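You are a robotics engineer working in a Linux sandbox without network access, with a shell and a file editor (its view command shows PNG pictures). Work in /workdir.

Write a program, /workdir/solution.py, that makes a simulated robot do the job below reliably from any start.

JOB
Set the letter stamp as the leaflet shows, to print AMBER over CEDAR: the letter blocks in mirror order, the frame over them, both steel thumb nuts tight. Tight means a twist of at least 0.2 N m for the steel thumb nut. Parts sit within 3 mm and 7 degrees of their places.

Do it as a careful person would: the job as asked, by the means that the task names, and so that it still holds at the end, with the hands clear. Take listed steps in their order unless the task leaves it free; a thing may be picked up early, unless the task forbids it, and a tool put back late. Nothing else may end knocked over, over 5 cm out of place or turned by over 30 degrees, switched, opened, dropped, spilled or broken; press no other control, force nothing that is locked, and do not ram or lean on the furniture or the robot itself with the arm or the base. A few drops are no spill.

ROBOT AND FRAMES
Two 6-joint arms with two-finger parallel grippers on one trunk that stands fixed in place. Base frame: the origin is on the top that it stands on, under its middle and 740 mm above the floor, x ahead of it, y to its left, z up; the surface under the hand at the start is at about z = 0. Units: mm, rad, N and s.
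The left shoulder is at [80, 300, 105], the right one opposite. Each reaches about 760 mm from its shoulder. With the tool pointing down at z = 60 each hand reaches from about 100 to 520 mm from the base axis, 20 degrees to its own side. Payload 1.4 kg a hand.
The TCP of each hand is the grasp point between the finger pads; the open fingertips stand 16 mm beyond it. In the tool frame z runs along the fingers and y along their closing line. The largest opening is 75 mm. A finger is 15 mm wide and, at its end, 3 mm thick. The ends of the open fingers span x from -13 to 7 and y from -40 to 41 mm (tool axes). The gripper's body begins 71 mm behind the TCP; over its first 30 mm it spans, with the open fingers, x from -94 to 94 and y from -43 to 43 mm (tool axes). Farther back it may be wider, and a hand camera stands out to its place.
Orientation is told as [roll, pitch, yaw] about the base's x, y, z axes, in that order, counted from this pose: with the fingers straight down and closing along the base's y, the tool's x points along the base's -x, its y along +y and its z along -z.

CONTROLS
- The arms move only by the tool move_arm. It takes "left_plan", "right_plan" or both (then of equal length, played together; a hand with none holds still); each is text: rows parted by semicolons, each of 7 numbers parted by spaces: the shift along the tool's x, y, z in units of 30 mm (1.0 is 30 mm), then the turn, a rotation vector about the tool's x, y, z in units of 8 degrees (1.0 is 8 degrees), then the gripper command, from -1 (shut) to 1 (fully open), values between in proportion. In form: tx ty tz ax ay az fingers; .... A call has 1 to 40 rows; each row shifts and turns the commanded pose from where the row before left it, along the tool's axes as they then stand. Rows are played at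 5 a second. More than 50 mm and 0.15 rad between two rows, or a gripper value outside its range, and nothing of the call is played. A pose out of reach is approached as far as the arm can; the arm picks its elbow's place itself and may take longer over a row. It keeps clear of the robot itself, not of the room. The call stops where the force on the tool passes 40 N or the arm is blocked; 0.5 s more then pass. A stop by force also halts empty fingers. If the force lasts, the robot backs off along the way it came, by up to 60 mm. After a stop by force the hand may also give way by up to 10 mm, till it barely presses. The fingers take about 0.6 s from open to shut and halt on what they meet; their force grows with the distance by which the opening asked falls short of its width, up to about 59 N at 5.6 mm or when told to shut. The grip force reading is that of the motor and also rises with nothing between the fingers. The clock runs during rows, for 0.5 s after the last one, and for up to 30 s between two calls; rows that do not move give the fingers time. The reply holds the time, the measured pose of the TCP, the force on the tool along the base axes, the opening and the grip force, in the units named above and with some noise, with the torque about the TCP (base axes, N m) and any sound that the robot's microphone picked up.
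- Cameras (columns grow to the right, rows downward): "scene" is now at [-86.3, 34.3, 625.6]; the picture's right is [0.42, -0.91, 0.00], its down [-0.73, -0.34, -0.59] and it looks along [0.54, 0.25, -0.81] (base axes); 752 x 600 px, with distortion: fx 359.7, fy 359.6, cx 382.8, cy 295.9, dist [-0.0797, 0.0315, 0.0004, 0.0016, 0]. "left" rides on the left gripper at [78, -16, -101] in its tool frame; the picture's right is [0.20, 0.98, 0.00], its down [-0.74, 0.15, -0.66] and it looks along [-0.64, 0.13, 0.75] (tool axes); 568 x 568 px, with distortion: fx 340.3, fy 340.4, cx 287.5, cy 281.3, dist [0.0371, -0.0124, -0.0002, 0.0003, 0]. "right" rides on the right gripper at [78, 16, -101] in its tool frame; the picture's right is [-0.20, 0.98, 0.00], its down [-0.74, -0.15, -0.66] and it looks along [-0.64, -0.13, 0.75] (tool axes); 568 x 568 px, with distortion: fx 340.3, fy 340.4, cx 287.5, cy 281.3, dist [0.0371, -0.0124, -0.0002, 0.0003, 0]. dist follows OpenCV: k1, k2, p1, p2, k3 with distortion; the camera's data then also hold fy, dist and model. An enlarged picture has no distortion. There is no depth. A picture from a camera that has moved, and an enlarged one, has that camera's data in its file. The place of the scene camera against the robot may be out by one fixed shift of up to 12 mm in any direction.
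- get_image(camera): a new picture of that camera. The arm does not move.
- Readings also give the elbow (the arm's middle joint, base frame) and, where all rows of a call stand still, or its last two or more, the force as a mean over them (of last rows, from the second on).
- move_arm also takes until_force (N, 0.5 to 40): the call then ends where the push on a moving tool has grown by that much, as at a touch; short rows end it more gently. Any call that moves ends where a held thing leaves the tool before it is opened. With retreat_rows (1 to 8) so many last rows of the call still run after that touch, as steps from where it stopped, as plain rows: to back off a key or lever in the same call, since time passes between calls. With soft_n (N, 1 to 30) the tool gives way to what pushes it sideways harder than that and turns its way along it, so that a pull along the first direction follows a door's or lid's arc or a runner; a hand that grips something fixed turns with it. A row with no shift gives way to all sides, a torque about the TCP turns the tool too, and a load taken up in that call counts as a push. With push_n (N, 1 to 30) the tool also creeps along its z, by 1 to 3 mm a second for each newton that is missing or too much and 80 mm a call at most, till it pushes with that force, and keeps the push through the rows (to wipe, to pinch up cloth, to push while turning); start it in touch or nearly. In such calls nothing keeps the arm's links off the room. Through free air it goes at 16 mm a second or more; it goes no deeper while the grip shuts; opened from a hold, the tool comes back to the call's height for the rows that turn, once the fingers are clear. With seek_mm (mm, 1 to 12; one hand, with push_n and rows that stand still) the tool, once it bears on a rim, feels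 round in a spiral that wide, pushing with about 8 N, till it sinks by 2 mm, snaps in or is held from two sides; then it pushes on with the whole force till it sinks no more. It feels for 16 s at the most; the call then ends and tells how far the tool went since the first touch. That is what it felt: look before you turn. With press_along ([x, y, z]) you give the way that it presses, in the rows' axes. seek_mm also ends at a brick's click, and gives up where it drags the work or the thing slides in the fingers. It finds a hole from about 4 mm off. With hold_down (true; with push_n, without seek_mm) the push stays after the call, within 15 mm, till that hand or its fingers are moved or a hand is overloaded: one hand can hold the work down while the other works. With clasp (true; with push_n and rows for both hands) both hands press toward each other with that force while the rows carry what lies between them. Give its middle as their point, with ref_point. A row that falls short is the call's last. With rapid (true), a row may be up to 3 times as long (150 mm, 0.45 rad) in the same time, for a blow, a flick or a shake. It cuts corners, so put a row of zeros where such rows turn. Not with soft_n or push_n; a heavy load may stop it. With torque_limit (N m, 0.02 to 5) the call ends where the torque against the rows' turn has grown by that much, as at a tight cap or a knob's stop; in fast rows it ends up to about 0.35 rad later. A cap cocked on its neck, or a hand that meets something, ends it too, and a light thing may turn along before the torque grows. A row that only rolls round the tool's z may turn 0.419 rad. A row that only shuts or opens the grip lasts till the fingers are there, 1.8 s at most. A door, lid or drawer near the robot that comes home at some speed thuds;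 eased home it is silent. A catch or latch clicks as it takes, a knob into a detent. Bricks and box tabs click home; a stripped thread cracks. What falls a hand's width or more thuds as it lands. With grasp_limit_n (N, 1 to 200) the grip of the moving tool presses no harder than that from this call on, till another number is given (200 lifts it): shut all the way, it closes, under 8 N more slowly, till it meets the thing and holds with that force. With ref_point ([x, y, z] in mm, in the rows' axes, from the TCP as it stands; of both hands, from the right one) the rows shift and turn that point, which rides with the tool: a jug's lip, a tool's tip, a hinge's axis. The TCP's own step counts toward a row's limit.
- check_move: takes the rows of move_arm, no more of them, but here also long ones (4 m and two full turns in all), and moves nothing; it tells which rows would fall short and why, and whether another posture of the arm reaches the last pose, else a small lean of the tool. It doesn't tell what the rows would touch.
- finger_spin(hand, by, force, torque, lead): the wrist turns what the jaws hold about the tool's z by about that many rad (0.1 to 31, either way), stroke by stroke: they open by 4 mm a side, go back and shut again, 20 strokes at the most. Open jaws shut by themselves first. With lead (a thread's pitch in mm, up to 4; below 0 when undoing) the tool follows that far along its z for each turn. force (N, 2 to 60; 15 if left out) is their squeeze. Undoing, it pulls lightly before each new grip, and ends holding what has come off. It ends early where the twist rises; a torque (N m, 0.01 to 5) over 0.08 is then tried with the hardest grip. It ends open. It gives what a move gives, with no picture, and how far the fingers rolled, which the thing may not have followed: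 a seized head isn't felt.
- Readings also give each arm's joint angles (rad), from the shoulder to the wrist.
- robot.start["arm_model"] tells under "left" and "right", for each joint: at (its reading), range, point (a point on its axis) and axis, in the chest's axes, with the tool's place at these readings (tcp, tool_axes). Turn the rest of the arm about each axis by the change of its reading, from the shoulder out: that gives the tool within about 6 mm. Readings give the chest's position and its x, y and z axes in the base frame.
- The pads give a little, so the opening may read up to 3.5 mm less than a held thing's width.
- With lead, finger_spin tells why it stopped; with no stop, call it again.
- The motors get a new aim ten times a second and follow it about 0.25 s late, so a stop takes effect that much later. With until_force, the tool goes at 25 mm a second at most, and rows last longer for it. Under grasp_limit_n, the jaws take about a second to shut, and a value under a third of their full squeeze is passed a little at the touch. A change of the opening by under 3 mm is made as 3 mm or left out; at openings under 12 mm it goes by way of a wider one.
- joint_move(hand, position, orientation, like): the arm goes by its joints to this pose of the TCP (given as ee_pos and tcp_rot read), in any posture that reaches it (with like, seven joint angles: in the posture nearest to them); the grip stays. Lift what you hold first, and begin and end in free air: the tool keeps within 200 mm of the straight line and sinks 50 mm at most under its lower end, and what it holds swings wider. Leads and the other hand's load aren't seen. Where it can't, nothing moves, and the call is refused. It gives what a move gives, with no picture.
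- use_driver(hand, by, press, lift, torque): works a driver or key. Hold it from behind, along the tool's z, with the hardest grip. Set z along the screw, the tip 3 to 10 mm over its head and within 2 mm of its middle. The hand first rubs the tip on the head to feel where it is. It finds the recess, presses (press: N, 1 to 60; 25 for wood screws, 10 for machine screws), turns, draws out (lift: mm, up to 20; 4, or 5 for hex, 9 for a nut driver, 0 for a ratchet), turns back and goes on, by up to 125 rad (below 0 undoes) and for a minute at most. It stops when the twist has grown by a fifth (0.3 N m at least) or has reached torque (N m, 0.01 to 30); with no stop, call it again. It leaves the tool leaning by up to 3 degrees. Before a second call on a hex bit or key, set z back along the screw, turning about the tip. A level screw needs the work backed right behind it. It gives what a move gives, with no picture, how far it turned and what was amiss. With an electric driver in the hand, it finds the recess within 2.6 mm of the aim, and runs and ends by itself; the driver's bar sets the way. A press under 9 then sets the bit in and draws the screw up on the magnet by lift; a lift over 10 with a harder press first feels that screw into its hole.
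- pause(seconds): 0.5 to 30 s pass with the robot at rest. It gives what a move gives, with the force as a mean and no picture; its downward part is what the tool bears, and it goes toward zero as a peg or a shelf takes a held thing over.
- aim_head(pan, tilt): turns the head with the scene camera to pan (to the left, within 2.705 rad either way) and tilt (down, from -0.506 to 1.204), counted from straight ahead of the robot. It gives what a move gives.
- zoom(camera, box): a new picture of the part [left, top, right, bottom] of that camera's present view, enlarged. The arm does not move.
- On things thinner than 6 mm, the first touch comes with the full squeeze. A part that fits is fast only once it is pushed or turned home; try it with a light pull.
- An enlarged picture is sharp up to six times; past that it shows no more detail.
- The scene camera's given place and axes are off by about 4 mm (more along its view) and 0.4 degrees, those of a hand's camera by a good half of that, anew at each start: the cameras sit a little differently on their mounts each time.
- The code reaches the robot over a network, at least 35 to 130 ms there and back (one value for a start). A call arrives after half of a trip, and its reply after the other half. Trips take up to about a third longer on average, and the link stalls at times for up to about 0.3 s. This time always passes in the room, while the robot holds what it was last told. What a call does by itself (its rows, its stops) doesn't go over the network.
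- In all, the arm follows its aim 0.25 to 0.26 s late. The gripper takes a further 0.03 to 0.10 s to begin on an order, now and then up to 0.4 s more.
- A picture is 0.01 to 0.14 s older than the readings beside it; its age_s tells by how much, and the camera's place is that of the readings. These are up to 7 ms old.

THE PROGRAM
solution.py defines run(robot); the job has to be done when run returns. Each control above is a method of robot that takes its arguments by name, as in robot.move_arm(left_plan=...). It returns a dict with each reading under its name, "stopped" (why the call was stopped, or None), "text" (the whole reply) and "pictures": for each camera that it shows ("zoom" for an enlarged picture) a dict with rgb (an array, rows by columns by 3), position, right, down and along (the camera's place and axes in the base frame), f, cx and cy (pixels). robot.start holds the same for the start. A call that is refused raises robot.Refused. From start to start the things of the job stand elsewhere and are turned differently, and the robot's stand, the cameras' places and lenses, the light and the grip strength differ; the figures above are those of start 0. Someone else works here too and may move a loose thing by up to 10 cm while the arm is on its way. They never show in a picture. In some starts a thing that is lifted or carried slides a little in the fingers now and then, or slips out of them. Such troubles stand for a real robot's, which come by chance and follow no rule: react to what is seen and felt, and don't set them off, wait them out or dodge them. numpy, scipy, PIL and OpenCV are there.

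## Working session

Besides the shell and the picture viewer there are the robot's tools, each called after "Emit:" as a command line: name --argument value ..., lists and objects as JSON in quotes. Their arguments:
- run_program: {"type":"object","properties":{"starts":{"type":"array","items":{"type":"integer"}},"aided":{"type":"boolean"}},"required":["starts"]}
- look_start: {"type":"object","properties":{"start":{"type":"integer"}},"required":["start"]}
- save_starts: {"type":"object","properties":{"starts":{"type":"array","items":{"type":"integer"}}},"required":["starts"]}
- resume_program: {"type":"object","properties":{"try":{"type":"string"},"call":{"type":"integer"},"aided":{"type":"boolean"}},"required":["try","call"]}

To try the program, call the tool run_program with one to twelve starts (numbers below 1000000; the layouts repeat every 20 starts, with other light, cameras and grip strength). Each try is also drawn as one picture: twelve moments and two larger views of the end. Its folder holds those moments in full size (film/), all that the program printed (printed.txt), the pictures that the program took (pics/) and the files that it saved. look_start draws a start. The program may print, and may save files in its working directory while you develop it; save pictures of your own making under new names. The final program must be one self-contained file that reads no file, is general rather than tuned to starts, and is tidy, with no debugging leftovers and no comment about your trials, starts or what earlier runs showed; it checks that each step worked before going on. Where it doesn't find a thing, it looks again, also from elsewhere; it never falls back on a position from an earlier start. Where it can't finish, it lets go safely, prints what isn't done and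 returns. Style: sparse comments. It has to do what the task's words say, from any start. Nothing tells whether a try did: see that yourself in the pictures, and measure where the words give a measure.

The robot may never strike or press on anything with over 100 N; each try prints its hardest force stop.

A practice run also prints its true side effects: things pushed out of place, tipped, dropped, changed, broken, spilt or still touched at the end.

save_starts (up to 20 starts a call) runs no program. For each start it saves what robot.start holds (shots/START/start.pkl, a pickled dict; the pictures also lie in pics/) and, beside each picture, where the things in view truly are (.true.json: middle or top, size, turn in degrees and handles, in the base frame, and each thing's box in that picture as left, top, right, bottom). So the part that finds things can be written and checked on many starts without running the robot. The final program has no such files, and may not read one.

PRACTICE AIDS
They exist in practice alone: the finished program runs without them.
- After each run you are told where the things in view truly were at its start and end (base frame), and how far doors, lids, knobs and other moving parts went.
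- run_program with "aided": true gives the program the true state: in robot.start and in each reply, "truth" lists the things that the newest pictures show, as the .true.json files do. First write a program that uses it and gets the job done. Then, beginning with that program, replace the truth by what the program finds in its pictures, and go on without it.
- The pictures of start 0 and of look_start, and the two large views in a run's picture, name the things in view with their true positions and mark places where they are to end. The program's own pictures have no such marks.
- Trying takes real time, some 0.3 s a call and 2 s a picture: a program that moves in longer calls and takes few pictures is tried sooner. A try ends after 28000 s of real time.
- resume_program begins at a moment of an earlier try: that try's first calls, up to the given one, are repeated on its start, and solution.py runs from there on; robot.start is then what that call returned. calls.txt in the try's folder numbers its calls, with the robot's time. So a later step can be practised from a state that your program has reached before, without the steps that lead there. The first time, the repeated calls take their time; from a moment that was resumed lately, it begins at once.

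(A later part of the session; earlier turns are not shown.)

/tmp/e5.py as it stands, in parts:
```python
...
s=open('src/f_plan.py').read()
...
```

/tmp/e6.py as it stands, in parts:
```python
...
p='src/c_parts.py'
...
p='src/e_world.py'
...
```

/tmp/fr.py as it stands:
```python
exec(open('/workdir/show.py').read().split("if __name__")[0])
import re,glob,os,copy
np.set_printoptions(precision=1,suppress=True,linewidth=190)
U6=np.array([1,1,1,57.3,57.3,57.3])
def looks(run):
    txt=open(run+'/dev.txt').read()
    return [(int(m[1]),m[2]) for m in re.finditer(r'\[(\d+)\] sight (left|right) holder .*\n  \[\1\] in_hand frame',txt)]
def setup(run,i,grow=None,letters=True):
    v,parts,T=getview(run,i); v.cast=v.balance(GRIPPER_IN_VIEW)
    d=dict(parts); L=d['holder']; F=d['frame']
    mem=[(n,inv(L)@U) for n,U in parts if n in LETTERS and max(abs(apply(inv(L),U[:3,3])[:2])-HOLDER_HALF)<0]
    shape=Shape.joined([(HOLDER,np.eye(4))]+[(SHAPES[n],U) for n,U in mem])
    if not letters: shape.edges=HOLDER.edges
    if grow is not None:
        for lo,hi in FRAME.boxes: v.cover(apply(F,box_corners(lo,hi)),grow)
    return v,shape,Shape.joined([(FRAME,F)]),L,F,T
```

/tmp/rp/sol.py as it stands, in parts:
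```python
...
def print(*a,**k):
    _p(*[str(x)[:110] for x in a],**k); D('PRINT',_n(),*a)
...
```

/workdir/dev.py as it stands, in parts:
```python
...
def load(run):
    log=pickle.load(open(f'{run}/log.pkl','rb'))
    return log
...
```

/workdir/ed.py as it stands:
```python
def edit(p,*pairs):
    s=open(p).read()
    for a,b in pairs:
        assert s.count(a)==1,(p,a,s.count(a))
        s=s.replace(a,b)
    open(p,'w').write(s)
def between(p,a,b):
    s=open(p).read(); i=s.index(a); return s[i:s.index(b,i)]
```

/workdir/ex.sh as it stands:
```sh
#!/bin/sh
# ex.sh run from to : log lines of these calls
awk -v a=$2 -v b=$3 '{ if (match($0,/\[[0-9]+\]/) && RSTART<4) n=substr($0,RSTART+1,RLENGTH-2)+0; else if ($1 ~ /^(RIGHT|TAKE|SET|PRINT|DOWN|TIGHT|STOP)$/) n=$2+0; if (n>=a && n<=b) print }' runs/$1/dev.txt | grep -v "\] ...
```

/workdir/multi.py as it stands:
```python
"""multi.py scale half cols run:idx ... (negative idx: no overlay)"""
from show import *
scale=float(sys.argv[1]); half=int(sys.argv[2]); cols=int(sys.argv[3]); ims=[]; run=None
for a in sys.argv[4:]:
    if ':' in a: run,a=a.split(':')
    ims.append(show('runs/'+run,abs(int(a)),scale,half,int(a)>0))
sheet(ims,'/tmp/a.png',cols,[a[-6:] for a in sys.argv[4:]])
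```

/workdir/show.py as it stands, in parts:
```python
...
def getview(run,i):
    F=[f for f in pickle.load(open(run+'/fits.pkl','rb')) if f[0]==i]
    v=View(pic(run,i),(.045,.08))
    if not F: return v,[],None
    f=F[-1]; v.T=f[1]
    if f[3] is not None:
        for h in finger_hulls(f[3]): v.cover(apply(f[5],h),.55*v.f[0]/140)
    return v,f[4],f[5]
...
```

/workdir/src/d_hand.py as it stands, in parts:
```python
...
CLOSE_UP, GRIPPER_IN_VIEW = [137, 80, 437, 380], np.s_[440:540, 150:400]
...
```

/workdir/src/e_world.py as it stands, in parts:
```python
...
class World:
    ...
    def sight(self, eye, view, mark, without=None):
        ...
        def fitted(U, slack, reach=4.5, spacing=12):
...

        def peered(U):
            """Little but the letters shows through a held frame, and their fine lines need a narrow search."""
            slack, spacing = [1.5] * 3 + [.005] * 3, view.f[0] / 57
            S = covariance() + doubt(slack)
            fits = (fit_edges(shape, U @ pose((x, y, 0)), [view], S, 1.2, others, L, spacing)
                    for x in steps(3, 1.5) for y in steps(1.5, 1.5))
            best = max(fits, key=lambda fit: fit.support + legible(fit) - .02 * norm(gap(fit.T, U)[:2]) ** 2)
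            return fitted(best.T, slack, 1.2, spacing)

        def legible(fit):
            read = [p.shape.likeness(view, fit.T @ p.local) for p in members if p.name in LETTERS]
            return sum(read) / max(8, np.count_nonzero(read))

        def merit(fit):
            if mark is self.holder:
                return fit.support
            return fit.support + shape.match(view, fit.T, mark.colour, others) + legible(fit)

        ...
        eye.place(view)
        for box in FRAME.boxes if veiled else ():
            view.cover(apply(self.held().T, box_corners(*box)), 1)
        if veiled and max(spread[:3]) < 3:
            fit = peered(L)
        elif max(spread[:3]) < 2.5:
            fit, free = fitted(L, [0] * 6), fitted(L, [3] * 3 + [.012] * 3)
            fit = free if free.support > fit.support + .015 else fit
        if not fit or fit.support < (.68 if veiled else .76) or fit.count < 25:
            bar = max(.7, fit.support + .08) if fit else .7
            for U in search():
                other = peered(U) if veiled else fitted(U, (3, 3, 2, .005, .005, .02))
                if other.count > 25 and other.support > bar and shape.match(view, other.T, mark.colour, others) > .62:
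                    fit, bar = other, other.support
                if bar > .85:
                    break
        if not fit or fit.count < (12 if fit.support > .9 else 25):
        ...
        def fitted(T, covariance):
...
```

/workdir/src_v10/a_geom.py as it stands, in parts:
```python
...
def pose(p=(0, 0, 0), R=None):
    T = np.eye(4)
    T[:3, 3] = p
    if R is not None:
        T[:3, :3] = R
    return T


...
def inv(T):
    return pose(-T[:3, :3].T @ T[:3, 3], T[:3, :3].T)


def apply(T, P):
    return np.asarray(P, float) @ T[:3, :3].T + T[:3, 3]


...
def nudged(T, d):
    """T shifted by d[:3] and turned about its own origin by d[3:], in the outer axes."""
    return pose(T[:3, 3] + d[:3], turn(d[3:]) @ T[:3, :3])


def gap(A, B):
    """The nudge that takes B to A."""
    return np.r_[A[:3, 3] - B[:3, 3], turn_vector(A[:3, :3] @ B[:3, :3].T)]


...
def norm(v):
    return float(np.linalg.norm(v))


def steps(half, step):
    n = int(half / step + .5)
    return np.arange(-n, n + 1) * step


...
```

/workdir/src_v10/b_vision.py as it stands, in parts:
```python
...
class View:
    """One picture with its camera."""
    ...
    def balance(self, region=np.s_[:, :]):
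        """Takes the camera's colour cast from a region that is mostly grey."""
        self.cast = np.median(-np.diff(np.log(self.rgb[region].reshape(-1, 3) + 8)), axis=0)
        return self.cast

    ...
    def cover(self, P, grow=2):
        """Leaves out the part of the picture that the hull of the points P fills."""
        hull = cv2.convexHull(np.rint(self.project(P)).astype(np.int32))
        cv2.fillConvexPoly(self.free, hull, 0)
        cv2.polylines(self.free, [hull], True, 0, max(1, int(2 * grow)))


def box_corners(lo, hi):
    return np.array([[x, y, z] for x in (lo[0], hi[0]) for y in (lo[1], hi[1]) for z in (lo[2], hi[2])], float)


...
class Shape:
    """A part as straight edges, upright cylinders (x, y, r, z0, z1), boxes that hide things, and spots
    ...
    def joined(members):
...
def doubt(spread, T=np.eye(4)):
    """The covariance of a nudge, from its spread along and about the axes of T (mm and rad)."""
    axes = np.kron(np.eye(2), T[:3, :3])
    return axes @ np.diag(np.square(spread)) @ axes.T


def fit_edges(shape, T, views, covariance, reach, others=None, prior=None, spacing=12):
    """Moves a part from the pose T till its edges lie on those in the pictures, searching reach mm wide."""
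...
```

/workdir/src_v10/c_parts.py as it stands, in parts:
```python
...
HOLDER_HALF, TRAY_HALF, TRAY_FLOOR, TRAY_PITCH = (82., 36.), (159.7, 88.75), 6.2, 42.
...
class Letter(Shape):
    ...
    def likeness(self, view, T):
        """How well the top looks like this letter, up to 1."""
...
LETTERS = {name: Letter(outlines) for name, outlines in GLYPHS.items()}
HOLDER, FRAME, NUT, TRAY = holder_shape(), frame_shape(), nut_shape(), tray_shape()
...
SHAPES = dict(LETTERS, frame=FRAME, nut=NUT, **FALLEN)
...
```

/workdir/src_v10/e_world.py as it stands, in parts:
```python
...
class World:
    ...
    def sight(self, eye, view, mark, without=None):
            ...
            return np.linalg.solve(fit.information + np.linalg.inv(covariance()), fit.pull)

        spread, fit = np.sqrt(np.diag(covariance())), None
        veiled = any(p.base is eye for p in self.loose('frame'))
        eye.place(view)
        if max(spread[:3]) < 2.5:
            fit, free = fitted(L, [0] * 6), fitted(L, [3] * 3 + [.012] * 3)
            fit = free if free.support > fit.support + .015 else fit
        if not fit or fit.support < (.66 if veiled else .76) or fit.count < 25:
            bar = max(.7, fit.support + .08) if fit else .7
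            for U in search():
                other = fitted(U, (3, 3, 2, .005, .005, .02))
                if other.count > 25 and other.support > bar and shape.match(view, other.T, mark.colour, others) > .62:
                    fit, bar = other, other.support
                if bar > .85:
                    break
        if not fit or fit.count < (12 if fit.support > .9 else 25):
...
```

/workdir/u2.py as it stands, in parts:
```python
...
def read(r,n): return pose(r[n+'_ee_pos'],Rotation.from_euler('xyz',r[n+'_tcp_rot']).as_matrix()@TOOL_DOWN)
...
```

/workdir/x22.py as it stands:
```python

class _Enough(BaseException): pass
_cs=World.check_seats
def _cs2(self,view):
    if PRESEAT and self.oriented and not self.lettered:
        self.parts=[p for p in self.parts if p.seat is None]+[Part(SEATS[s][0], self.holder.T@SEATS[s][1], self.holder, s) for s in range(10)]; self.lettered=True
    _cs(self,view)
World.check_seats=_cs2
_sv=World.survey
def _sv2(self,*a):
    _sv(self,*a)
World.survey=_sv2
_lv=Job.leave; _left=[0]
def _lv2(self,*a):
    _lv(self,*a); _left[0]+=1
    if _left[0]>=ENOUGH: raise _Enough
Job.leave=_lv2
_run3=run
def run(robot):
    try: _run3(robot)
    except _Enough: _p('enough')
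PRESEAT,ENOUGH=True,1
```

View /tmp/a.png

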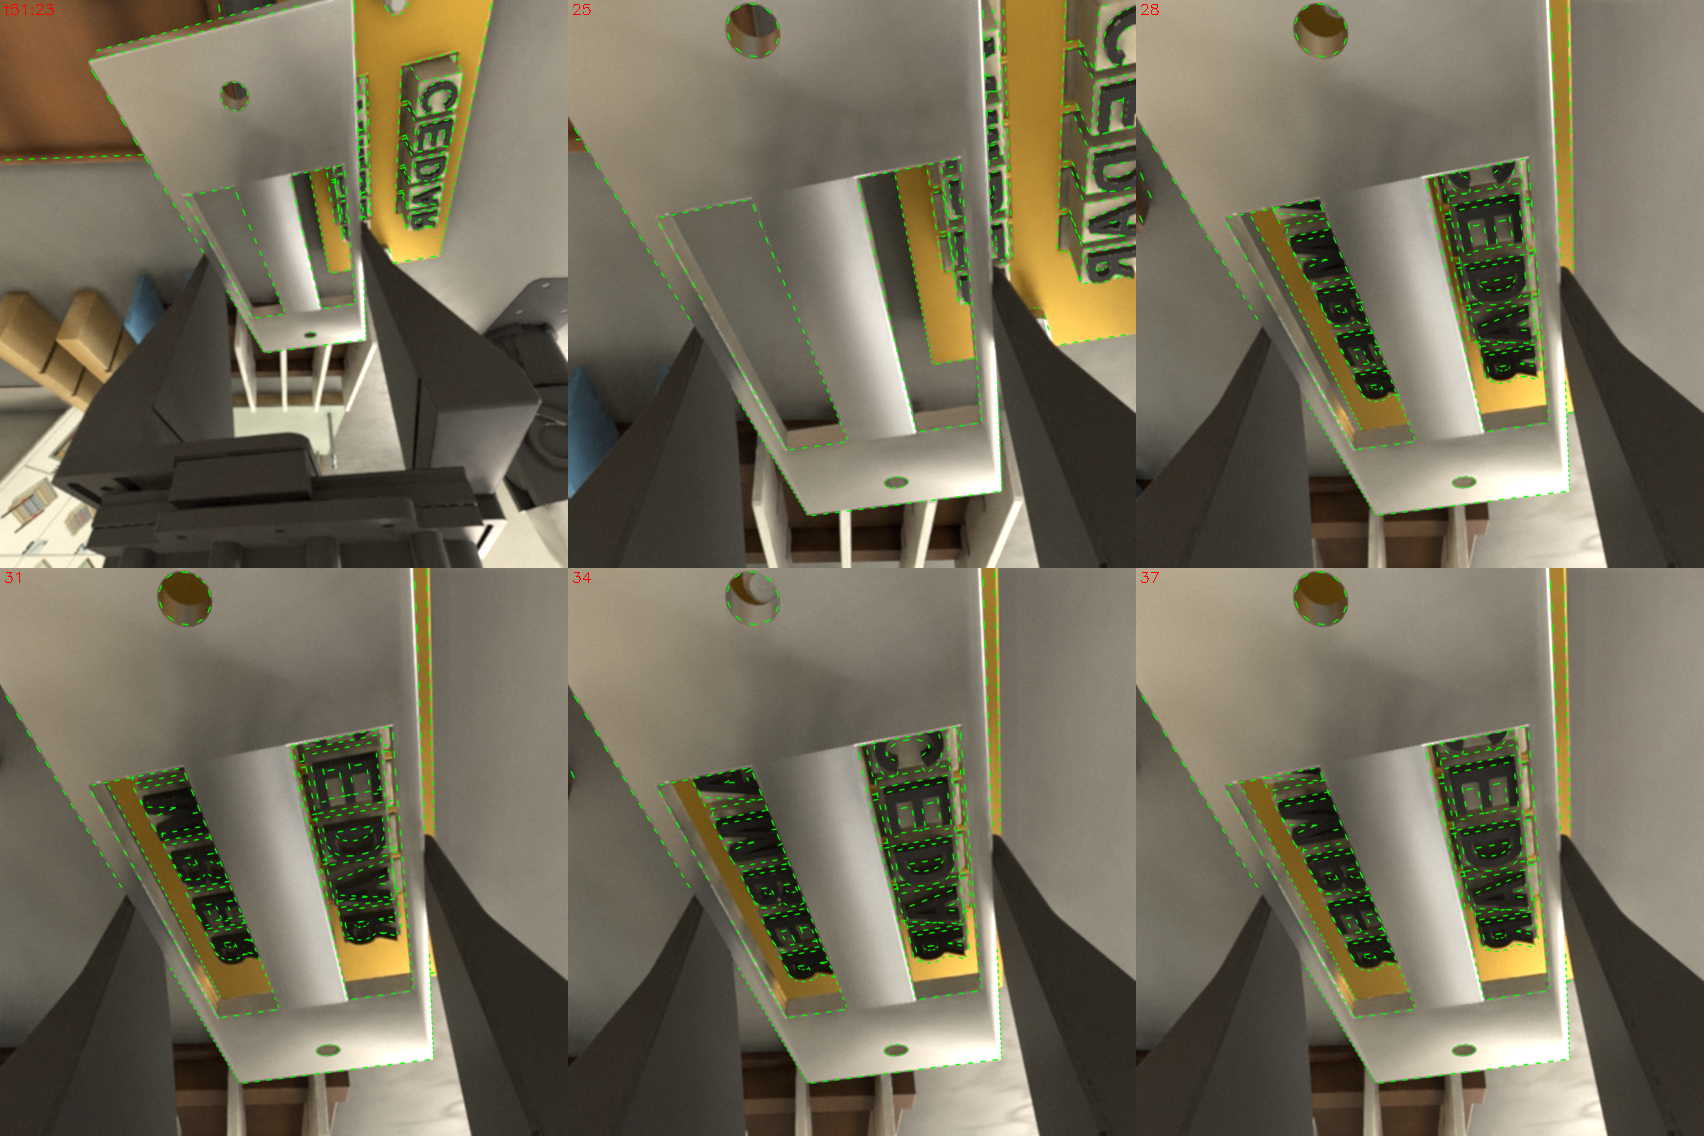

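```bash
cd /workdir && cat > /tmp/fr4.py <<'E'
exec(open('/tmp/fr.py').read())
import time
from scipy.optimize import minimize
def closes(run):
    txt=open(run+'/dev.txt').read()
    return [int(m[2]) for m in re.finditer(r'\[(\d+)\] in_hand frame  .*\n  \[(\d+)\] sight \w+ holder',txt)]
def members(run,i):
    v,parts,T=getview(run,i); L=dict(parts)['holder']
    return [(SHAPES[n],inv(L)@U) for n,U in parts if n in LETTERS and max(abs(apply(inv(L),U[:3,3])[:2])-HOLDER_HALF)<0]
def setup2(run,i):
    v,parts,T=getview(run,i); v.cast=View(pic(run,i-1)).balance(GRIPPER_IN_VIEW)
    d=dict(parts); L=d['holder']; F=d['frame']; mem=members(run,i)
    shape=Shape.joined([(HOLDER,np.eye(4))]+mem)
    for lo,hi in FRAME.boxes: v.cover(apply(F,box_corners(lo,hi)),1)
    return v,shape,Shape.joined([(FRAME,F)]),L,F,mem
if __name__=='__main__':
  for run in sys.argv[1:]:
    run='runs/'+run; L0=None
    for i in closes(run)[:9]:
        v,shape,others,L,F,mem=setup2(run,i)
        if L0 is None: L0=L; err=gap(v.T,v.given)
        pred=v.T@inv(nudged(v.given,err))@L0
        like=lambda U: sum(s.likeness(v,U@W) for s,W in mem)/10
        grid=[(like(pred@pose((x,y,0))),x,y) for x in steps(4,.5) for y in steps(2,.5)]
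        b=max(grid)
        r=minimize(lambda d:-like(pred@pose(d)),(b[1],b[2],0),method='Nelder-Mead',options=dict(initial_simplex=np.r_[[[0,0,0]],np.eye(3)*.8]+(b[1],b[2],0),xatol=.05,fatol=.002))
        f=fit_edges(shape,pred@pose(r.x),[v],doubt((1.5,1.5,1.5,.005,.005,.005)),.6,others,None,11)
        print(run[-2:],i,'then',(inv(pred)@L)[:3,3],'%.2f'%like(L),'| grid %.2f %.1f %.1f'%b,'| nm',r.x,'%.2f'%-r.fun,'| edge',(inv(pred)@f.T)[:3,3],'%.2f %.2f'%(f.support,like(f.T)),'frame',(inv(pred@pose(r.x))@F)[:3,3])
E
./py /tmp/fr4.py 059_start51 060_start62
```

```text
51 25 then [-0.  0. -0.] 0.67 | grid 0.67 0.0 0.0 | nm [ 0.1  0.2 -0. ] 0.80 | edge [-0.1 -0.2 -0.2] 0.89 0.74 frame [ 2.2 48.3 73.6]
51 28 then [-3.1 -0.7 -0.3] 0.24 | grid 0.67 -1.0 -0.5 | nm [-1.3 -0.4 -0.3] 0.68 | edge [-1.8 -0.6 -0.6] 0.87 0.67 frame [ 1.7  1.  47.6]
51 31 then [-0.  -1.3 -1. ] 0.34 | grid 0.56 -0.5 -1.0 | nm [-1.6 -1.  -1. ] 0.61 | edge [-2.  -1.3 -1.3] 0.84 0.60 frame [-1.9  0.1 46.3]
51 34 then [-3.4 -0.7 -0.4] 0.22 | grid 0.74 -1.0 -0.5 | nm [-1.2 -0.5 -0.2] 0.74 | edge [-1.6 -0.6 -0.6] 0.82 0.72 frame [ 2.2 -0.1 44.1]
51 37 then [-3.4 -1.2 -0.8] 0.15 | grid 0.55 -0.5 -1.0 | nm [-1.4 -0.9 -0.8] 0.57 | edge [-1.6 -1.  -0.9] 0.81 0.56 frame [-1.9  0.2 45. ]
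51 40 then [-3.  -1.4 -2. ] 0.11 | grid 0.52 0.5 -1.0 | nm [-1.3 -1.1 -2.4] 0.66 | edge [-1.6 -1.3 -2.5] 0.84 0.65 frame [-2.1  0.3 41.9]
51 43 then [-3.6 -0.9 -0.8] 0.18 | grid 0.55 -1.0 -0.5 | nm [-1.5 -0.5 -0.5] 0.57 | edge [-1.8 -0.7 -0.6] 0.85 0.56 frame [-1.5  0.4 44. ]
51 46 then [-3.1 -1.4 -2. ] 0.10 | grid 0.51 1.0 -1.0 | nm [-1.2 -1.1 -2.3] 0.66 | edge [-1.6 -1.3 -2.6] 0.82 0.64 frame [-2.2  1.  41.7]
51 49 then [-3.7 -1.2 -1.3] 0.15 | grid 0.57 -0.5 -1.0 | nm [-1.7 -0.8 -1.1] 0.60 | edge [-2.  -1.  -1.4] 0.74 0.58 frame [-2.  -0.6 47.3]
62 27 then [ 0.  0. -0.] 0.77 | grid 0.77 0.0 0.0 | nm [-0.4 -0.1  0.3] 0.78 | edge [ 0.2  0.1 -0.2] 0.88 0.74 frame [ -0.7 -48.4  71.2]
62 30 then [-0.5 -0.1 -0.5] 0.50 | grid 0.52 -0.5 0.0 | nm [ 1.4 -0.6 -1.6] 0.59 | edge [ 0.2 -0.1 -0.7] 0.89 0.56 frame [ 0.2 -0.4 50.9]
62 33 then [-0.5 -0.2 -0.8] 0.57 | grid 0.57 -0.5 -0.5 | nm [ 1.4 -0.8 -1.9] 0.69 | edge [-0.3 -0.2 -1. ] 0.88 0.57 frame [-3.5  0.6 45.2]
62 36 then [ 0.   0.6 -0.6] 0.54 | grid 0.57 0.0 0.5 | nm [ 1.4  0.1 -1.2] 0.62 | edge [ 0.5  0.5 -0.8] 0.84 0.56 frame [-2.3  1.3 44.9]
62 39 then [-0.5 -0.1 -0.6] 0.54 | grid 0.54 -1.0 -0.5 | nm [ 1.5 -0.9 -1.8] 0.60 | edge [-0.4 -0.2 -0.7] 0.92 0.54 frame [-2.3 -1.1 47.1]
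62 42 then [-0.2 -0.1 -0.4] 0.54 | grid 0.59 0.5 -0.5 | nm [ 1.1 -0.6 -1. ] 0.69 | edge [ 0.1 -0.1 -0.5] 0.85 0.55 frame [-2.   0.5 43.7]
62 45 then [ 0.   0.4 -0.5] 0.59 | grid 0.59 -0.5 0.5 | nm [ 1.2 -0.1 -1.3] 0.64 | edge [ 0.3  0.3 -0.7] 0.89 0.61 frame [-1.4 -0.2 35.4]
62 48 then [ 0.2  0.4 -0.4] 0.71 | grid 0.69 -0.5 0.0 | nm [ 1.1  0.  -1. ] 0.74 | edge [ 0.3  0.3 -0.5] 0.85 0.73 frame [-1.1 -0.3 32.7]
```

```bash
cd /workdir && cat > /tmp/fr5.py <<'E'
exec(open('/tmp/fr4.py').read().split("if __name__")[0])
for run in sys.argv[1:]:
    run='runs/'+run; L0=None
    ids=[int(m[1]) for m in re.finditer(r'\[(\d+)\] sight \w+ holder .*\n  \[(\d+)\] in_hand frame  ',open(run+'/dev.txt').read())]
    for i in ids[1:8]:
        v,shape,others,L,F,mem=setup2(run,i+0) if load(run)[i][0]=='zoom' and load(run)[i-1][0]=='get_image' else (None,)*6
        if v is None:
            v,parts,T=getview(run,i); v.cast=View(pic(run,i+(load(run)[i][0]=='zoom'))).balance(GRIPPER_IN_VIEW)
            d=dict(parts); L=d['holder']; F=d['frame']; mem=members(run,i); shape=Shape.joined([(HOLDER,np.eye(4))]+mem); others=Shape.joined([(FRAME,F)])
            for lo,hi in FRAME.boxes: v.cover(apply(F,box_corners(lo,hi)),1)
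        if L0 is None: L0=L; err=gap(v.T,v.given)
        pred=v.T@inv(nudged(v.given,err))@L0
        like=lambda U: sum(s.likeness(v,U@W) for s,W in mem)/10
        t=time.time(); grid=[(like(pred@pose((x,y,0))),x,y) for x in steps(4,.8) for y in steps(2.4,.8)]
        b=max(grid); nxt=max(g for g in grid if np.hypot(g[1]-b[1],g[2]-b[2])>2.2)
        f=fit_edges(shape,pred@pose((b[1],b[2],0)),[v],doubt((1.7,1.7,1.7,.006,.006,.006)),.6,others,pred,v.f[0]/57)
        print(run[-10:],i,'| grid %.2f %.1f %.1f'%b,'next %.2f'%nxt[0],'| edge',(inv(pred)@f.T)[:3,3],'%.2f %.2f'%(f.support,like(f.T)),'frame',(inv(f.T)@F)[:3,3],'%.1f'%(time.time()-t))
E
./py /tmp/fr5.py 058_start64 051_start64 051_start63 040_start44 047_start51
```

```text
58_start64 98 | grid 0.38 0.0 0.0 next 0.22 | edge [-0.1  0.1  0.2] 0.88 0.37 frame [ 2.  -0.  47.1] 0.6
58_start64 101 | grid 0.42 0.0 0.0 next 0.24 | edge [-0.3 -0.   0.6] 0.84 0.42 frame [-1.   0.4 46. ] 0.6
58_start64 104 | grid 0.43 0.0 0.0 next 0.24 | edge [ 0.1 -0.1  0.6] 0.88 0.40 frame [ 0.2  0.7 44.3] 0.6
58_start64 107 | grid 0.38 -2.4 1.6 next 0.20 | edge [-0.3  1.  -1. ] 0.84 0.35 frame [-0.2  0.4 41.1] 0.6
58_start64 110 | grid 0.42 -0.8 0.8 next 0.28 | edge [-1.3  0.3 -0.2] 0.80 0.31 frame [ 0.8 -0.7 45.4] 0.6
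58_start64 113 | grid 0.39 0.0 0.8 next 0.25 | edge [0.  0.1 0.7] 0.85 0.40 frame [ 0.5  0.2 44.3] 0.6
58_start64 116 | grid 0.36 -3.2 1.6 next 0.18 | edge [ 0.1  1.4 -2.1] 0.86 0.37 frame [-0.7  0.7 41.2] 0.6
51_start64 357 | grid 0.40 -4.0 0.8 next 0.22 | edge [-3.2  0.8  0.9] 0.80 0.31 frame [ 1.9  0.7 45.9] 0.6
51_start64 359 | grid 0.34 -4.0 0.8 next 0.22 | edge [-2.6  0.9  1.3] 0.94 0.15 frame [ 2.5 -1.4 43.2] 0.6
51_start64 361 | grid 0.32 -4.0 1.6 next 0.22 | edge [-3.9  1.1  1.4] 0.83 0.28 frame [ 3.9 -0.8 43.8] 0.6
51_start64 363 | grid 0.13 -0.8 0.8 next 0.08 | edge [ 0.5  0.5 -1.6] 0.54 0.11 frame [-1.2  1.7 41.4] 0.5
51_start64 365 | grid 0.33 -4.0 0.8 next 0.13 | edge [-2.7  0.7  0.9] 0.92 0.19 frame [ 4.5 -0.1 44.1] 0.5
51_start64 367 | grid 0.34 -2.4 0.8 next 0.19 | edge [-3.2  1.1  0.6] 0.84 0.31 frame [ 1.2  0.7 44.8] 0.5
51_start64 369 | grid 0.30 -3.2 0.8 next 0.16 | edge [-3.1  0.8  0.7] 0.86 0.27 frame [ 3.  -0.5 44.5] 0.5
51_start63 351 | grid 0.63 2.4 0.0 next 0.24 | edge [ 2.8 -0.1  0.5] 0.83 0.65 frame [-2.3 -0.4 46.3] 0.5
51_start63 353 | grid 0.67 2.4 -0.8 next 0.20 | edge [ 3.  -0.4  0.3] 0.85 0.67 frame [-2.5  1.3 44.3] 0.5
51_start63 355 | grid 0.63 2.4 -0.8 next 0.23 | edge [ 2.6 -0.2  0.3] 0.86 0.65 frame [-4.5 -0.2 42. ] 0.5
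51_start63 357 | grid 0.48 1.6 -0.8 next 0.16 | edge [ 2.1 -0.4 -0.4] 0.84 0.44 frame [-7.1 -2.6 42. ] 0.5
51_start63 359 | grid 0.56 2.4 -0.8 next 0.19 | edge [ 2.4  0.1 -0.8] 0.77 0.50 frame [-6.1  0.3 42.2] 0.5
51_start63 361 | grid 0.06 -4.0 0.0 next 0.05 | edge [-6.   0.  -2.8] 0.58 0.07 frame [ 4.6  0.2 40.1] 0.5
51_start63 363 | grid 0.41 2.4 -0.8 next 0.16 | edge [ 2.8 -0.3 -0.6] 0.83 0.41 frame [-8.8  0.7 42.1] 0.5
40_start44 325 | grid 0.21 -2.4 0.8 next 0.14 | edge [-2.3  0.3  0.2] 0.78 0.18 frame [13.1  1.3 46.3] 0.5
40_start44 327 | grid 0.21 -2.4 1.6 next 0.17 | edge [-3.6  1.5  1.7] 0.79 0.21 frame [ 3.8 -0.8 42.5] 0.5
40_start44 329 | grid 0.18 -2.4 1.6 next 0.13 | edge [-3.6  1.3  1.7] 0.82 0.19 frame [ 3.4  0.1 42.2] 0.5
40_start44 331 | grid 0.13 0.8 2.4 next 0.11 | edge [ 2.   3.1 -1.4] 0.58 0.16 frame [-2.8 -0.2 40.8] 0.5
40_start44 333 | grid 0.14 4.0 2.4 next 0.10 | edge [ 3.5  3.4 -0.7] 0.59 0.16 frame [-5.   0.  38.6] 0.5
40_start44 335 | grid 0.23 -2.4 -1.6 next 0.23 | edge [-2.3 -1.9  0.7] 0.41 0.16 frame [-4.2  1.1 42.4] 0.5
40_start44 337 | grid 0.20 -2.4 1.6 next 0.13 | edge [-3.8  1.8  2.3] 0.72 0.18 frame [14.7 -0.1 43.3] 0.4
47_start51 287 | grid 0.57 0.8 0.0 next 0.25 | edge [ 0.1 -0.  -0.8] 0.68 0.58 frame [ 1.9  0.3 46.3] 0.5
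47_start51 289 | grid 0.46 0.0 0.0 next 0.26 | edge [-1.  -0.  -1.9] 0.62 0.56 frame [ 0.1 -0.3 48.1] 0.3
47_start51 291 | grid 0.47 0.0 0.0 next 0.22 | edge [-0.6  0.1 -1.4] 0.72 0.54 frame [-2.   0.4 44.4] 0.3
47_start51 293 | grid 0.39 2.4 -0.8 next 0.21 | edge [ 0.1 -0.8 -1.7] 0.80 0.36 frame [-2.5  1.1 40.5] 0.4
47_start51 295 | grid 0.55 0.0 0.0 next 0.22 | edge [-1.1 -0.2 -1.5] 0.79 0.61 frame [-0.9 -0.3 44.8] 0.4
47_start51 297 | grid 0.38 0.8 0.0 next 0.18 | edge [ 0.8 -0.  -1.5] 0.75 0.23 frame [-4.4 -1.  43.6] 0.3
47_start51 299 | grid 0.38 0.8 -0.8 next 0.14 | edge [-0.4 -0.9 -0.9] 0.71 0.40 frame [-3.   1.5 44.1] 0.4
```

```bash
cd /workdir && cat > /tmp/e4.py <<'E'
from ed import edit,between
edit('src/e_world.py',
(between('src/e_world.py','        def peered(U):','        def merit(fit):'),'''        def legible(U):
            read = [p.shape.likeness(view, U @ p.local) for p in members if p.name in LETTERS]
            return sum(read) / max(8, np.count_nonzero(read))

        def peered(U):
            """Little but the letters shows through a held frame; these are matched by light and dark first."""
            poses = (U @ pose((x, y, 0)) for x in steps(4.8, .8) for y in steps(2.4, .8))
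            return fitted(max(poses, key=legible), [1.5] * 3 + [.005] * 3, .6, view.f[0] / 57)

'''),
("+ legible(fit)\n","+ legible(fit.T)\n"),
("(.68 if veiled else .76)","(.66 if veiled else .76)"))
E
PYTHONPATH=. ./py /tmp/e4.py; ./build.sh x22.py; sed -n '/def sight/,/def adjust/p' src/e_world.py | sed -n '24,70p'
```

```text
            fit = fit_edges(shape, U, [view], S, reach, others, L, spacing)
            for _ in range(4 if fit.support < .9 else 0):
                again = fit_edges(shape, fit.T, [view], S, reach * 4 / 3, others, L, spacing)
                if again.support < fit.support + .01:
                    break
                fit = again
            fit.pull = (fit.information + np.linalg.inv(S)) @ gap(fit.T, L)
            return fit

        def legible(U):
            read = [p.shape.likeness(view, U @ p.local) for p in members if p.name in LETTERS]
            return sum(read) / max(8, np.count_nonzero(read))

        def peered(U):
            """Little but the letters shows through a held frame; these are matched by light and dark first."""
            poses = (U @ pose((x, y, 0)) for x in steps(4.8, .8) for y in steps(2.4, .8))
            return fitted(max(poses, key=legible), [1.5] * 3 + [.005] * 3, .6, view.f[0] / 57)

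        def merit(fit):
            if mark is self.holder:
                return fit.support
            return fit.support + shape.match(view, fit.T, mark.colour, others) + legible(fit.T)

        def moved():
            return np.linalg.solve(fit.information + np.linalg.inv(covariance()), fit.pull)

        spread, fit = np.sqrt(np.diag(covariance())), None
        veiled = mark is self.holder and any(p.base is eye and mark.outside(p.T[:3, 3]) < -10
                                             for p in self.loose('frame'))
        eye.place(view)
        for box in FRAME.boxes if veiled else ():
            view.cover(apply(self.held().T, box_corners(*box)), 1)
        if veiled and max(spread[:3]) < 3:
            fit = peered(L)
        elif max(spread[:3]) < 2.5:
            fit, free = fitted(L, [0] * 6), fitted(L, [3] * 3 + [.012] * 3)
            fit = free if free.support > fit.support + .015 else fit
        if not fit or fit.support < (.66 if veiled else .76) or fit.count < 25:
            bar = max(.7, fit.support + .08) if fit else .7
            for U in search():
                other = peered(U) if veiled else fitted(U, (3, 3, 2, .005, .005, .02))
                if other.count > 25 and other.support > bar and shape.match(view, other.T, mark.colour, others) > .62:
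                    fit, bar = other, other.support
                if bar > .85:
                    break
        if not fit or fit.count < (12 if fit.support > .9 else 25):
            return None
```

Emit:
resume_program --try "047_start51" --call 272 --aided true

```text
start 51: the program ran to its end; ended at 597 s after 38 calls; force stops 0; side effects: none; picture: runs/061_start51/film.png
truly, at the start (base frame, mm): brass letter holder middle [246.0, 77.0, 21.0], turned -78.0 degrees; letter a middle [393.0, 52.0, 19.0], turned -88.0 degrees; letter a middle [395.0, 10.0, 19.0], turned -88.0 degrees; letter b middle [396.0, -32.0, 19.0], turned -88.0 degrees; letter c middle [397.0, -74.0, 19.0], turned -88.0 degrees; letter d middle [399.0, -116.0, 19.0], turned -88.0 degrees; letter e middle [400.0, -158.0, 19.0], turned -88.0 degrees; letter e middle [402.0, -200.0, 19.0], turned -88.0 degrees; letter m middle [352.0, -34.0, 19.0], turned -88.0 degrees; letter r middle [355.0, -118.0, 19.0], turned -88.0 degrees; letter r middle [356.0, -160.0, 19.0], turned -88.0 degrees; locking frame middle [454.0, -13.0, 21.0], turned -88.0 degrees; steel thumb nut middle [457.0, -131.0, 14.0], turned 92.0 degrees; steel thumb nut middle [459.0, -188.0, 14.0], turned 92.0 degrees; long divider middle [398.0, 290.0, 29.0], turned -90.0 degrees; mould pipe middle [433.0, -325.0, 50.0], turned -90.0 degrees
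truly, at the end (base frame, mm): brass letter holder middle [246.0, 77.0, 21.0], turned -78.0 degrees; letter a middle [226.0, 89.0, 25.0], turned -78.0 degrees; letter a middle [269.0, 50.0, 25.0], turned -78.0 degrees; letter b middle [262.0, 81.0, 25.0], turned -77.0 degrees; letter c middle [236.0, 43.0, 25.0], turned -78.0 degrees; letter d middle [230.0, 74.0, 25.0], turned -78.0 degrees; letter e middle [259.0, 96.0, 25.0], turned -77.0 degrees; letter e middle [233.0, 58.0, 25.0], turned -77.0 degrees; letter m middle [266.0, 66.0, 25.0], turned -77.0 degrees; letter r middle [256.0, 112.0, 25.0], turned -77.0 degrees; letter r middle [222.0, 104.0, 25.0], turned -78.0 degrees; locking frame middle [246.0, 78.0, 24.0], turned -78.0 degrees; letter k middle [349.0, 50.0, 19.0], turned -88.0 degrees; letter l middle [351.0, 8.0, 19.0], turned -88.0 degrees; cross divider middle [262.0, 290.0, 29.0], turned -90.0 degrees; cross divider middle [228.0, 290.0, 29.0], turned -90.0 degrees
calls 39 pics 21
enough
```

Emit:
resume_program --try "040_start44" --call 312 --aided true

```text
start 44: the program ran to its end; ended at 1131 s after 101 calls; force stops 0; side effects: none; picture: runs/062_start44/film.png
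truly, at the start (base frame, mm): brass letter holder middle [156.0, -15.0, 21.0], turned 126.0 degrees; letter a middle [358.0, 88.0, 19.0], turned -82.0 degrees; letter a middle [364.0, 46.0, 19.0], turned -82.0 degrees; letter b middle [370.0, 4.0, 19.0], turned -82.0 degrees; letter c middle [375.0, -37.0, 19.0], turned -82.0 degrees; letter d middle [381.0, -79.0, 19.0], turned -82.0 degrees; letter e middle [387.0, -120.0, 19.0], turned -82.0 degrees; letter e middle [392.0, -162.0, 19.0], turned -82.0 degrees; letter m middle [326.0, -1.0, 19.0], turned -82.0 degrees; letter r middle [337.0, -85.0, 19.0], turned -82.0 degrees; letter r middle [343.0, -126.0, 19.0], turned -82.0 degrees; locking frame middle [425.0, 30.0, 21.0], turned -82.0 degrees; steel thumb nut middle [441.0, -87.0, 14.0], turned 98.0 degrees; steel thumb nut middle [448.0, -144.0, 14.0], turned 98.0 degrees; mould pipe middle [433.0, -325.0, 50.0], turned -90.0 degrees; mould pipe middle [343.0, -325.0, 50.0], turned -90.0 degrees
truly, at the end (base frame, mm): brass letter holder middle [156.0, -15.0, 21.0], turned 126.0 degrees; letter a middle [179.0, -18.0, 25.0], turned 127.0 degrees; letter a middle [124.0, 0.0, 25.0], turned 126.0 degrees; letter b middle [142.0, -25.0, 25.0], turned 126.0 degrees; letter c middle [151.0, 20.0, 25.0], turned 126.0 degrees; letter d middle [169.0, -6.0, 25.0], turned 126.0 degrees; letter e middle [151.0, -38.0, 25.0], turned 126.0 degrees; letter e middle [160.0, 8.0, 25.0], turned 126.0 degrees; letter m middle [133.0, -13.0, 25.0], turned 126.0 degrees; letter r middle [188.0, -31.0, 25.0], turned 126.0 degrees; letter r middle [160.0, -51.0, 25.0], turned 126.0 degrees; locking frame middle [156.0, -15.0, 24.0], turned -54.0 degrees; cross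 divider middle [262.0, 290.0, 29.0], turned -90.0 degrees; cross divider middle [228.0, 290.0, 29.0], turned -90.0 degrees; cross divider middle [296.0, 290.0, 29.0], turned -90.0 degrees; cross divider middle [330.0, 290.0, 29.0], turned -90.0 degrees
Looking again: no letter M can be brought to the holder
calls 102 pics 59
enough
```

```bash
cd /workdir && for r in $(ls runs | tail -2); do echo == $r; ./ex.sh $r 20 250 125 | grep -v "gather\|survey\|tray\|in_hand" | tail -14; done; ./ex.sh 051_start67 470 566 | grep  "stroke\|TAKE\|SET\|TIGHT\|twist"; ./ex.sh 051_start67 745 900 | grep  "stroke\|TAKE\|SET\|TIGHT\|twist\|PRINT"
```

```text
== 061_start51
 [23] sight right holder [0.62, 1.09, 2.37, 0.39, 1.11, 0.34]), 0.93, 195) 0.2
 [25] sight right holder [-0.39, 0.36, -0.25, 0.26, 0.34, -0.02]), 0.83, 234) 0.6
 [28] sight right holder [-0.66, 0.77, -0.28, -0.1 , 0.54, 0.17]), 0.86, 180) 0.4
 [31] sight right holder [-0.23, -0.09, -0.71, -0.01, 0.29, 0.09]), 0.85, 168) 0.5
 [31] settled [0.12 -0.67 -0.73 -0.15 0.19 0.23]
 try 32 [0.2, 0.3, -0.7]
 [34] sight right holder [-0.51, 0.24, 0.22, 0.4 , 0.16, 0.06]), 0.84, 132) 0.8
 [38] sight right holder [-0.54, -0.1 , 0.58, -0.07, -0. , 0.01]), 0.84, 168) 0.6
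 [38] seat 10 frame True [0.26 0.35 0.79 0.11 -0.05 -0.05] 0.92 249 
SET 38 frame
== 062_start44
 [77] sight head holder [-0.38, 0.01, 0.49, 0.14, 0.17, 0.04]), 0.87, 489) 0.4
TAKE 81 frame right lean 16
 [83] find frame [-0.66 0.22 -0.14 -0. 0. 0.11] 0.1
 [83] settled [-1.08 0.72 0.3 0.41 0.31 0.64]
 [85] grip 58.4 True
 [89] sight right holder [0.36, 0.47, 1.75, 0.09, 0.46, 0.1 ]), 0.96, 196) 0.1
 [91] sight right holder [-0.29, 0.19, 0.15, 0. , 0.48, 0.07]), 0.86, 228) 0.5
 [94] sight right holder [-0.27, 0.4 , 0.55, -0.13, 0.19, -0.05]), 0.87, 162) 0.5
 [94] settled [-0.24 -0.56 -1.06 -0.35 -0.09 -0.08]
 try 95 [0.5, 0.1, 1.3]
 [97] sight right holder [0.36, -0.41, 0.95, 0.11, 0.09, 0.1 ]), 0.89, 99) 0.4
 [101] sight right holder [-0.19, 0.4 , 0.52, 0.08, 0.02, 0.03]), 0.88, 175) 0.3
 [101] seat 10 frame True [0.15 0.43 0.54 0.35 0.04 -0.02] 0.98 221 
SET 101 frame
 [474] stroke None [1.9, -2.2, 3.4] 0.02 24.8
 [479] stroke None [0.1, 0.9, 5.2] 0.06 24.8
 [484] stroke None [-0.1, -1.2, 5.5] 0.08 24.8
 [489] stroke None [0.0, 1.2, 1.8] 0.04 24.8
 [494] stroke stopped in row 8 (left hand): [0.8, -1.0, 1.0] 0.03 24.4
 [508] stroke stopped in row 3 (left hand): [0.9, -3.4, 1.7] -0.19 24.4
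 [522] stroke stopped in row 3 (left hand): [0.7, -1.2, 0.3] -0.09 24.0
 [534] stroke stopped in row 4 (left hand): [0.5, -2.6, 1.1] -0.06 24.0
 [544] stroke stopped in row 2 (left hand): [0.6, -1.9, 1.6] -0.14 24.8
 [556] stroke stopped in row 3 (left hand): [0.7, -1.8, 2.5] -0.08 24.0
 [566] stroke stopped in row 2 (left hand): [0.6, -2.1, 1.2] -0.14 24.8
 [752] stroke stopped in row 4 (left hand): [1.5, -3.5, 1.7] -0.08 24.0
PRINT 757 Looking again: the nut does not get tight
 [778] stroke stopped in row 3 (left hand): [0.7, -0.8, 2.4] -0.11 24.8
 [790] twist 0.22
 [791] twist 0.21
 [792] twist 0.16
 [793] twist 0.06
 [794] twist 0.18
 [795] twist 0.21
 [796] twist 0.27
 [797] twist 0.35
 [798] twist 0.34
 [799] twist 0.36
 [800] twist 0.4
 [801] twist 0.47
 [802] twist 0.45
TIGHT 804
TAKE 807 nut right lean 0
SET 830 nut
 [838] stroke None [1.8, 3.6, 0.4] 0.04 24.0
 [843] stroke None [3.0, 4.6, 1.9] 0.04 24.8
 [848] stroke None [1.5, 4.6, 0.5] 0.06 24.0
 [853] stroke None [2.1, 3.3, 0.3] 0.04 24.8
 [858] stroke None [3.6, 4.3, 0.8] 0.07 24.4
 [863] stroke None [1.5, 5.0, 1.0] 0.02 24.8
 [868] stroke None [1.7, 2.6, 1.0] 0.07 24.4
 [873] stroke None [1.1, 2.8, 0.2] 0.04 24.4
 [878] stroke None [2.5, 5.0, 0.8] 0.07 24.8
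 [883] stroke None [1.7, 1.7, -0.7] 0.03 24.0
 [888] stroke None [-0.1, 1.5, -0.7] 0.02 24.8
 [893] stroke None [0.7, 2.1, -1.0] 0.03 24.4
 [900] stroke None [1.7, 2.1, 3.4] 0.03 24.8
```

```bash
cd /workdir && cat > /tmp/nz.py <<'E'
import pickle,sys,glob,re,numpy as np
for run in sys.argv[1:]:
    F=pickle.load(open('runs/%s/fits.pkl'%run,'rb')); t=open('runs/%s/dev.txt'%run).read()
    S=[(int(m[1]),m[2]!='None') for m in re.finditer(r'\[(\d+)\] stroke (\w+)',t)]
    out=[]
    for i,st in S:
        f=[f for f in F if f[0]<i][-1]
        if f[5] is None: continue
        n=min((T for n,T in f[4] if n=='nut'),key=lambda T:np.linalg.norm((T[:3,3]-f[5][:3,3])[:2]))
        out.append('%.1f%s'%(n[2,3]-27.2,'!'*st))
    print(run[-2:],' '.join(out))
E
./py /tmp/nz.py 051_start67 051_start62 051_start63 051_start66 051_start69 051_start70 051_start74; ./py multi.py 1 0 3 051_start67:563 -563 789 && echo ok
```

```text
67 5.7 5.6 5.8 5.3 5.1 4.8 4.5 4.3 7.0 6.9 6.9 6.6 6.3 5.9 5.4 5.2 4.8 4.7 3.7 3.5 3.4 3.4 3.4 3.1! 2.9! 3.3! 3.3! 3.3! 3.4! 3.4! 3.5! 3.5! 3.7! 3.8! 3.7! 3.7! 3.8! 3.7! 3.8! 3.7! 3.8! 3.8! 3.6! 3.7! 3.8! 3.8! 2.5! 6.3 6.4 6.0 5.5 5.0 4.6 4.2 3.6 3.3 2.8 2.4 2.0 1.0 1.1!
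62 7.1 7.2 6.7 5.8 5.4 5.4 4.9 4.0 3.9 3.5 2.5 2.5 1.6 1.6! 6.5 6.1 6.1 5.9 5.6 5.4 4.9 4.8 4.5 4.3 3.9 3.5 3.3 2.9 2.9 2.7 2.5 2.2 1.7 1.7 1.4 0.9 0.8 0.7 0.2!
63 6.7 6.7 6.3 5.8 5.3 4.9 4.5 3.9 3.6 2.8 2.9 2.2 1.8 1.3! 6.9 7.0 6.4 6.1 5.6 5.1 4.7 4.2 3.2 3.2 2.8 2.3 1.8 1.5!
66 6.4 6.6 6.3 5.7 5.4 4.9 4.1 4.1 3.7 3.3 2.7 1.9 1.9 0.9! 5.7 4.9 5.2 4.6 4.1 3.7 3.1 3.2 2.3 1.9 1.5 1.0 0.6 0.1!
69 6.1 6.2 5.7 5.7 5.1 4.7 4.2 3.8 3.3 2.3 2.3 2.0 1.5 1.1! 6.4 6.3 5.8 5.4 4.9 4.4 3.9 3.5 3.1 2.2 2.1 1.8 1.3 0.9!
70 6.7 6.5 6.5 6.2 6.0 5.7 5.5 5.4 5.1 4.8 4.6 4.4 4.1 4.1 3.5 3.6 3.2 2.9 2.8 2.5 2.4 2.2 2.0 1.7 1.3 1.4 1.0! 6.4 6.5 5.9 5.5 5.0 4.6 4.1 3.7 2.8 2.7 2.3 1.9 1.4 1.0!
74 6.4 6.2 5.8 5.4 5.0 4.5 4.0 3.5 3.0 2.5 2.1 1.7 1.3 0.8! 6.1 6.1 5.6 5.1 4.8 4.4 3.8 3.4 3.0 2.5 2.1 1.5 1.1 0.6!Traceback (most recent call last):
  File "/workdir/multi.py", line 6, in <module>
    ims.append(show('runs/'+run,abs(int(a)),scale,half,int(a)>0))
               ~~~~^^^^^^^^^^^^^^^^^^^^^^^^^^^^^^^^^^^^^^^^^^^^^
  File "/workdir/show.py", line 16, in show
    v,parts,T=getview(run,i); v.rgb=pic(run,i)['rgb'].astype(np.float32)*gain
              ~~~~~~~^^^^^^^
  File "/workdir/show.py", line 9, in getview
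    v=View(pic(run,i),(.045,.08))
           ~~~^^^^^^^
  File "/workdir/dev.py", line 41, in pic
    p=dict(list(log[i][2]['pictures'].values())[0])
           ~~~~~~~~~~~~~~~~~~~~~~~~~~~~~~~~~~~~^^^
IndexError: list index out of range
```

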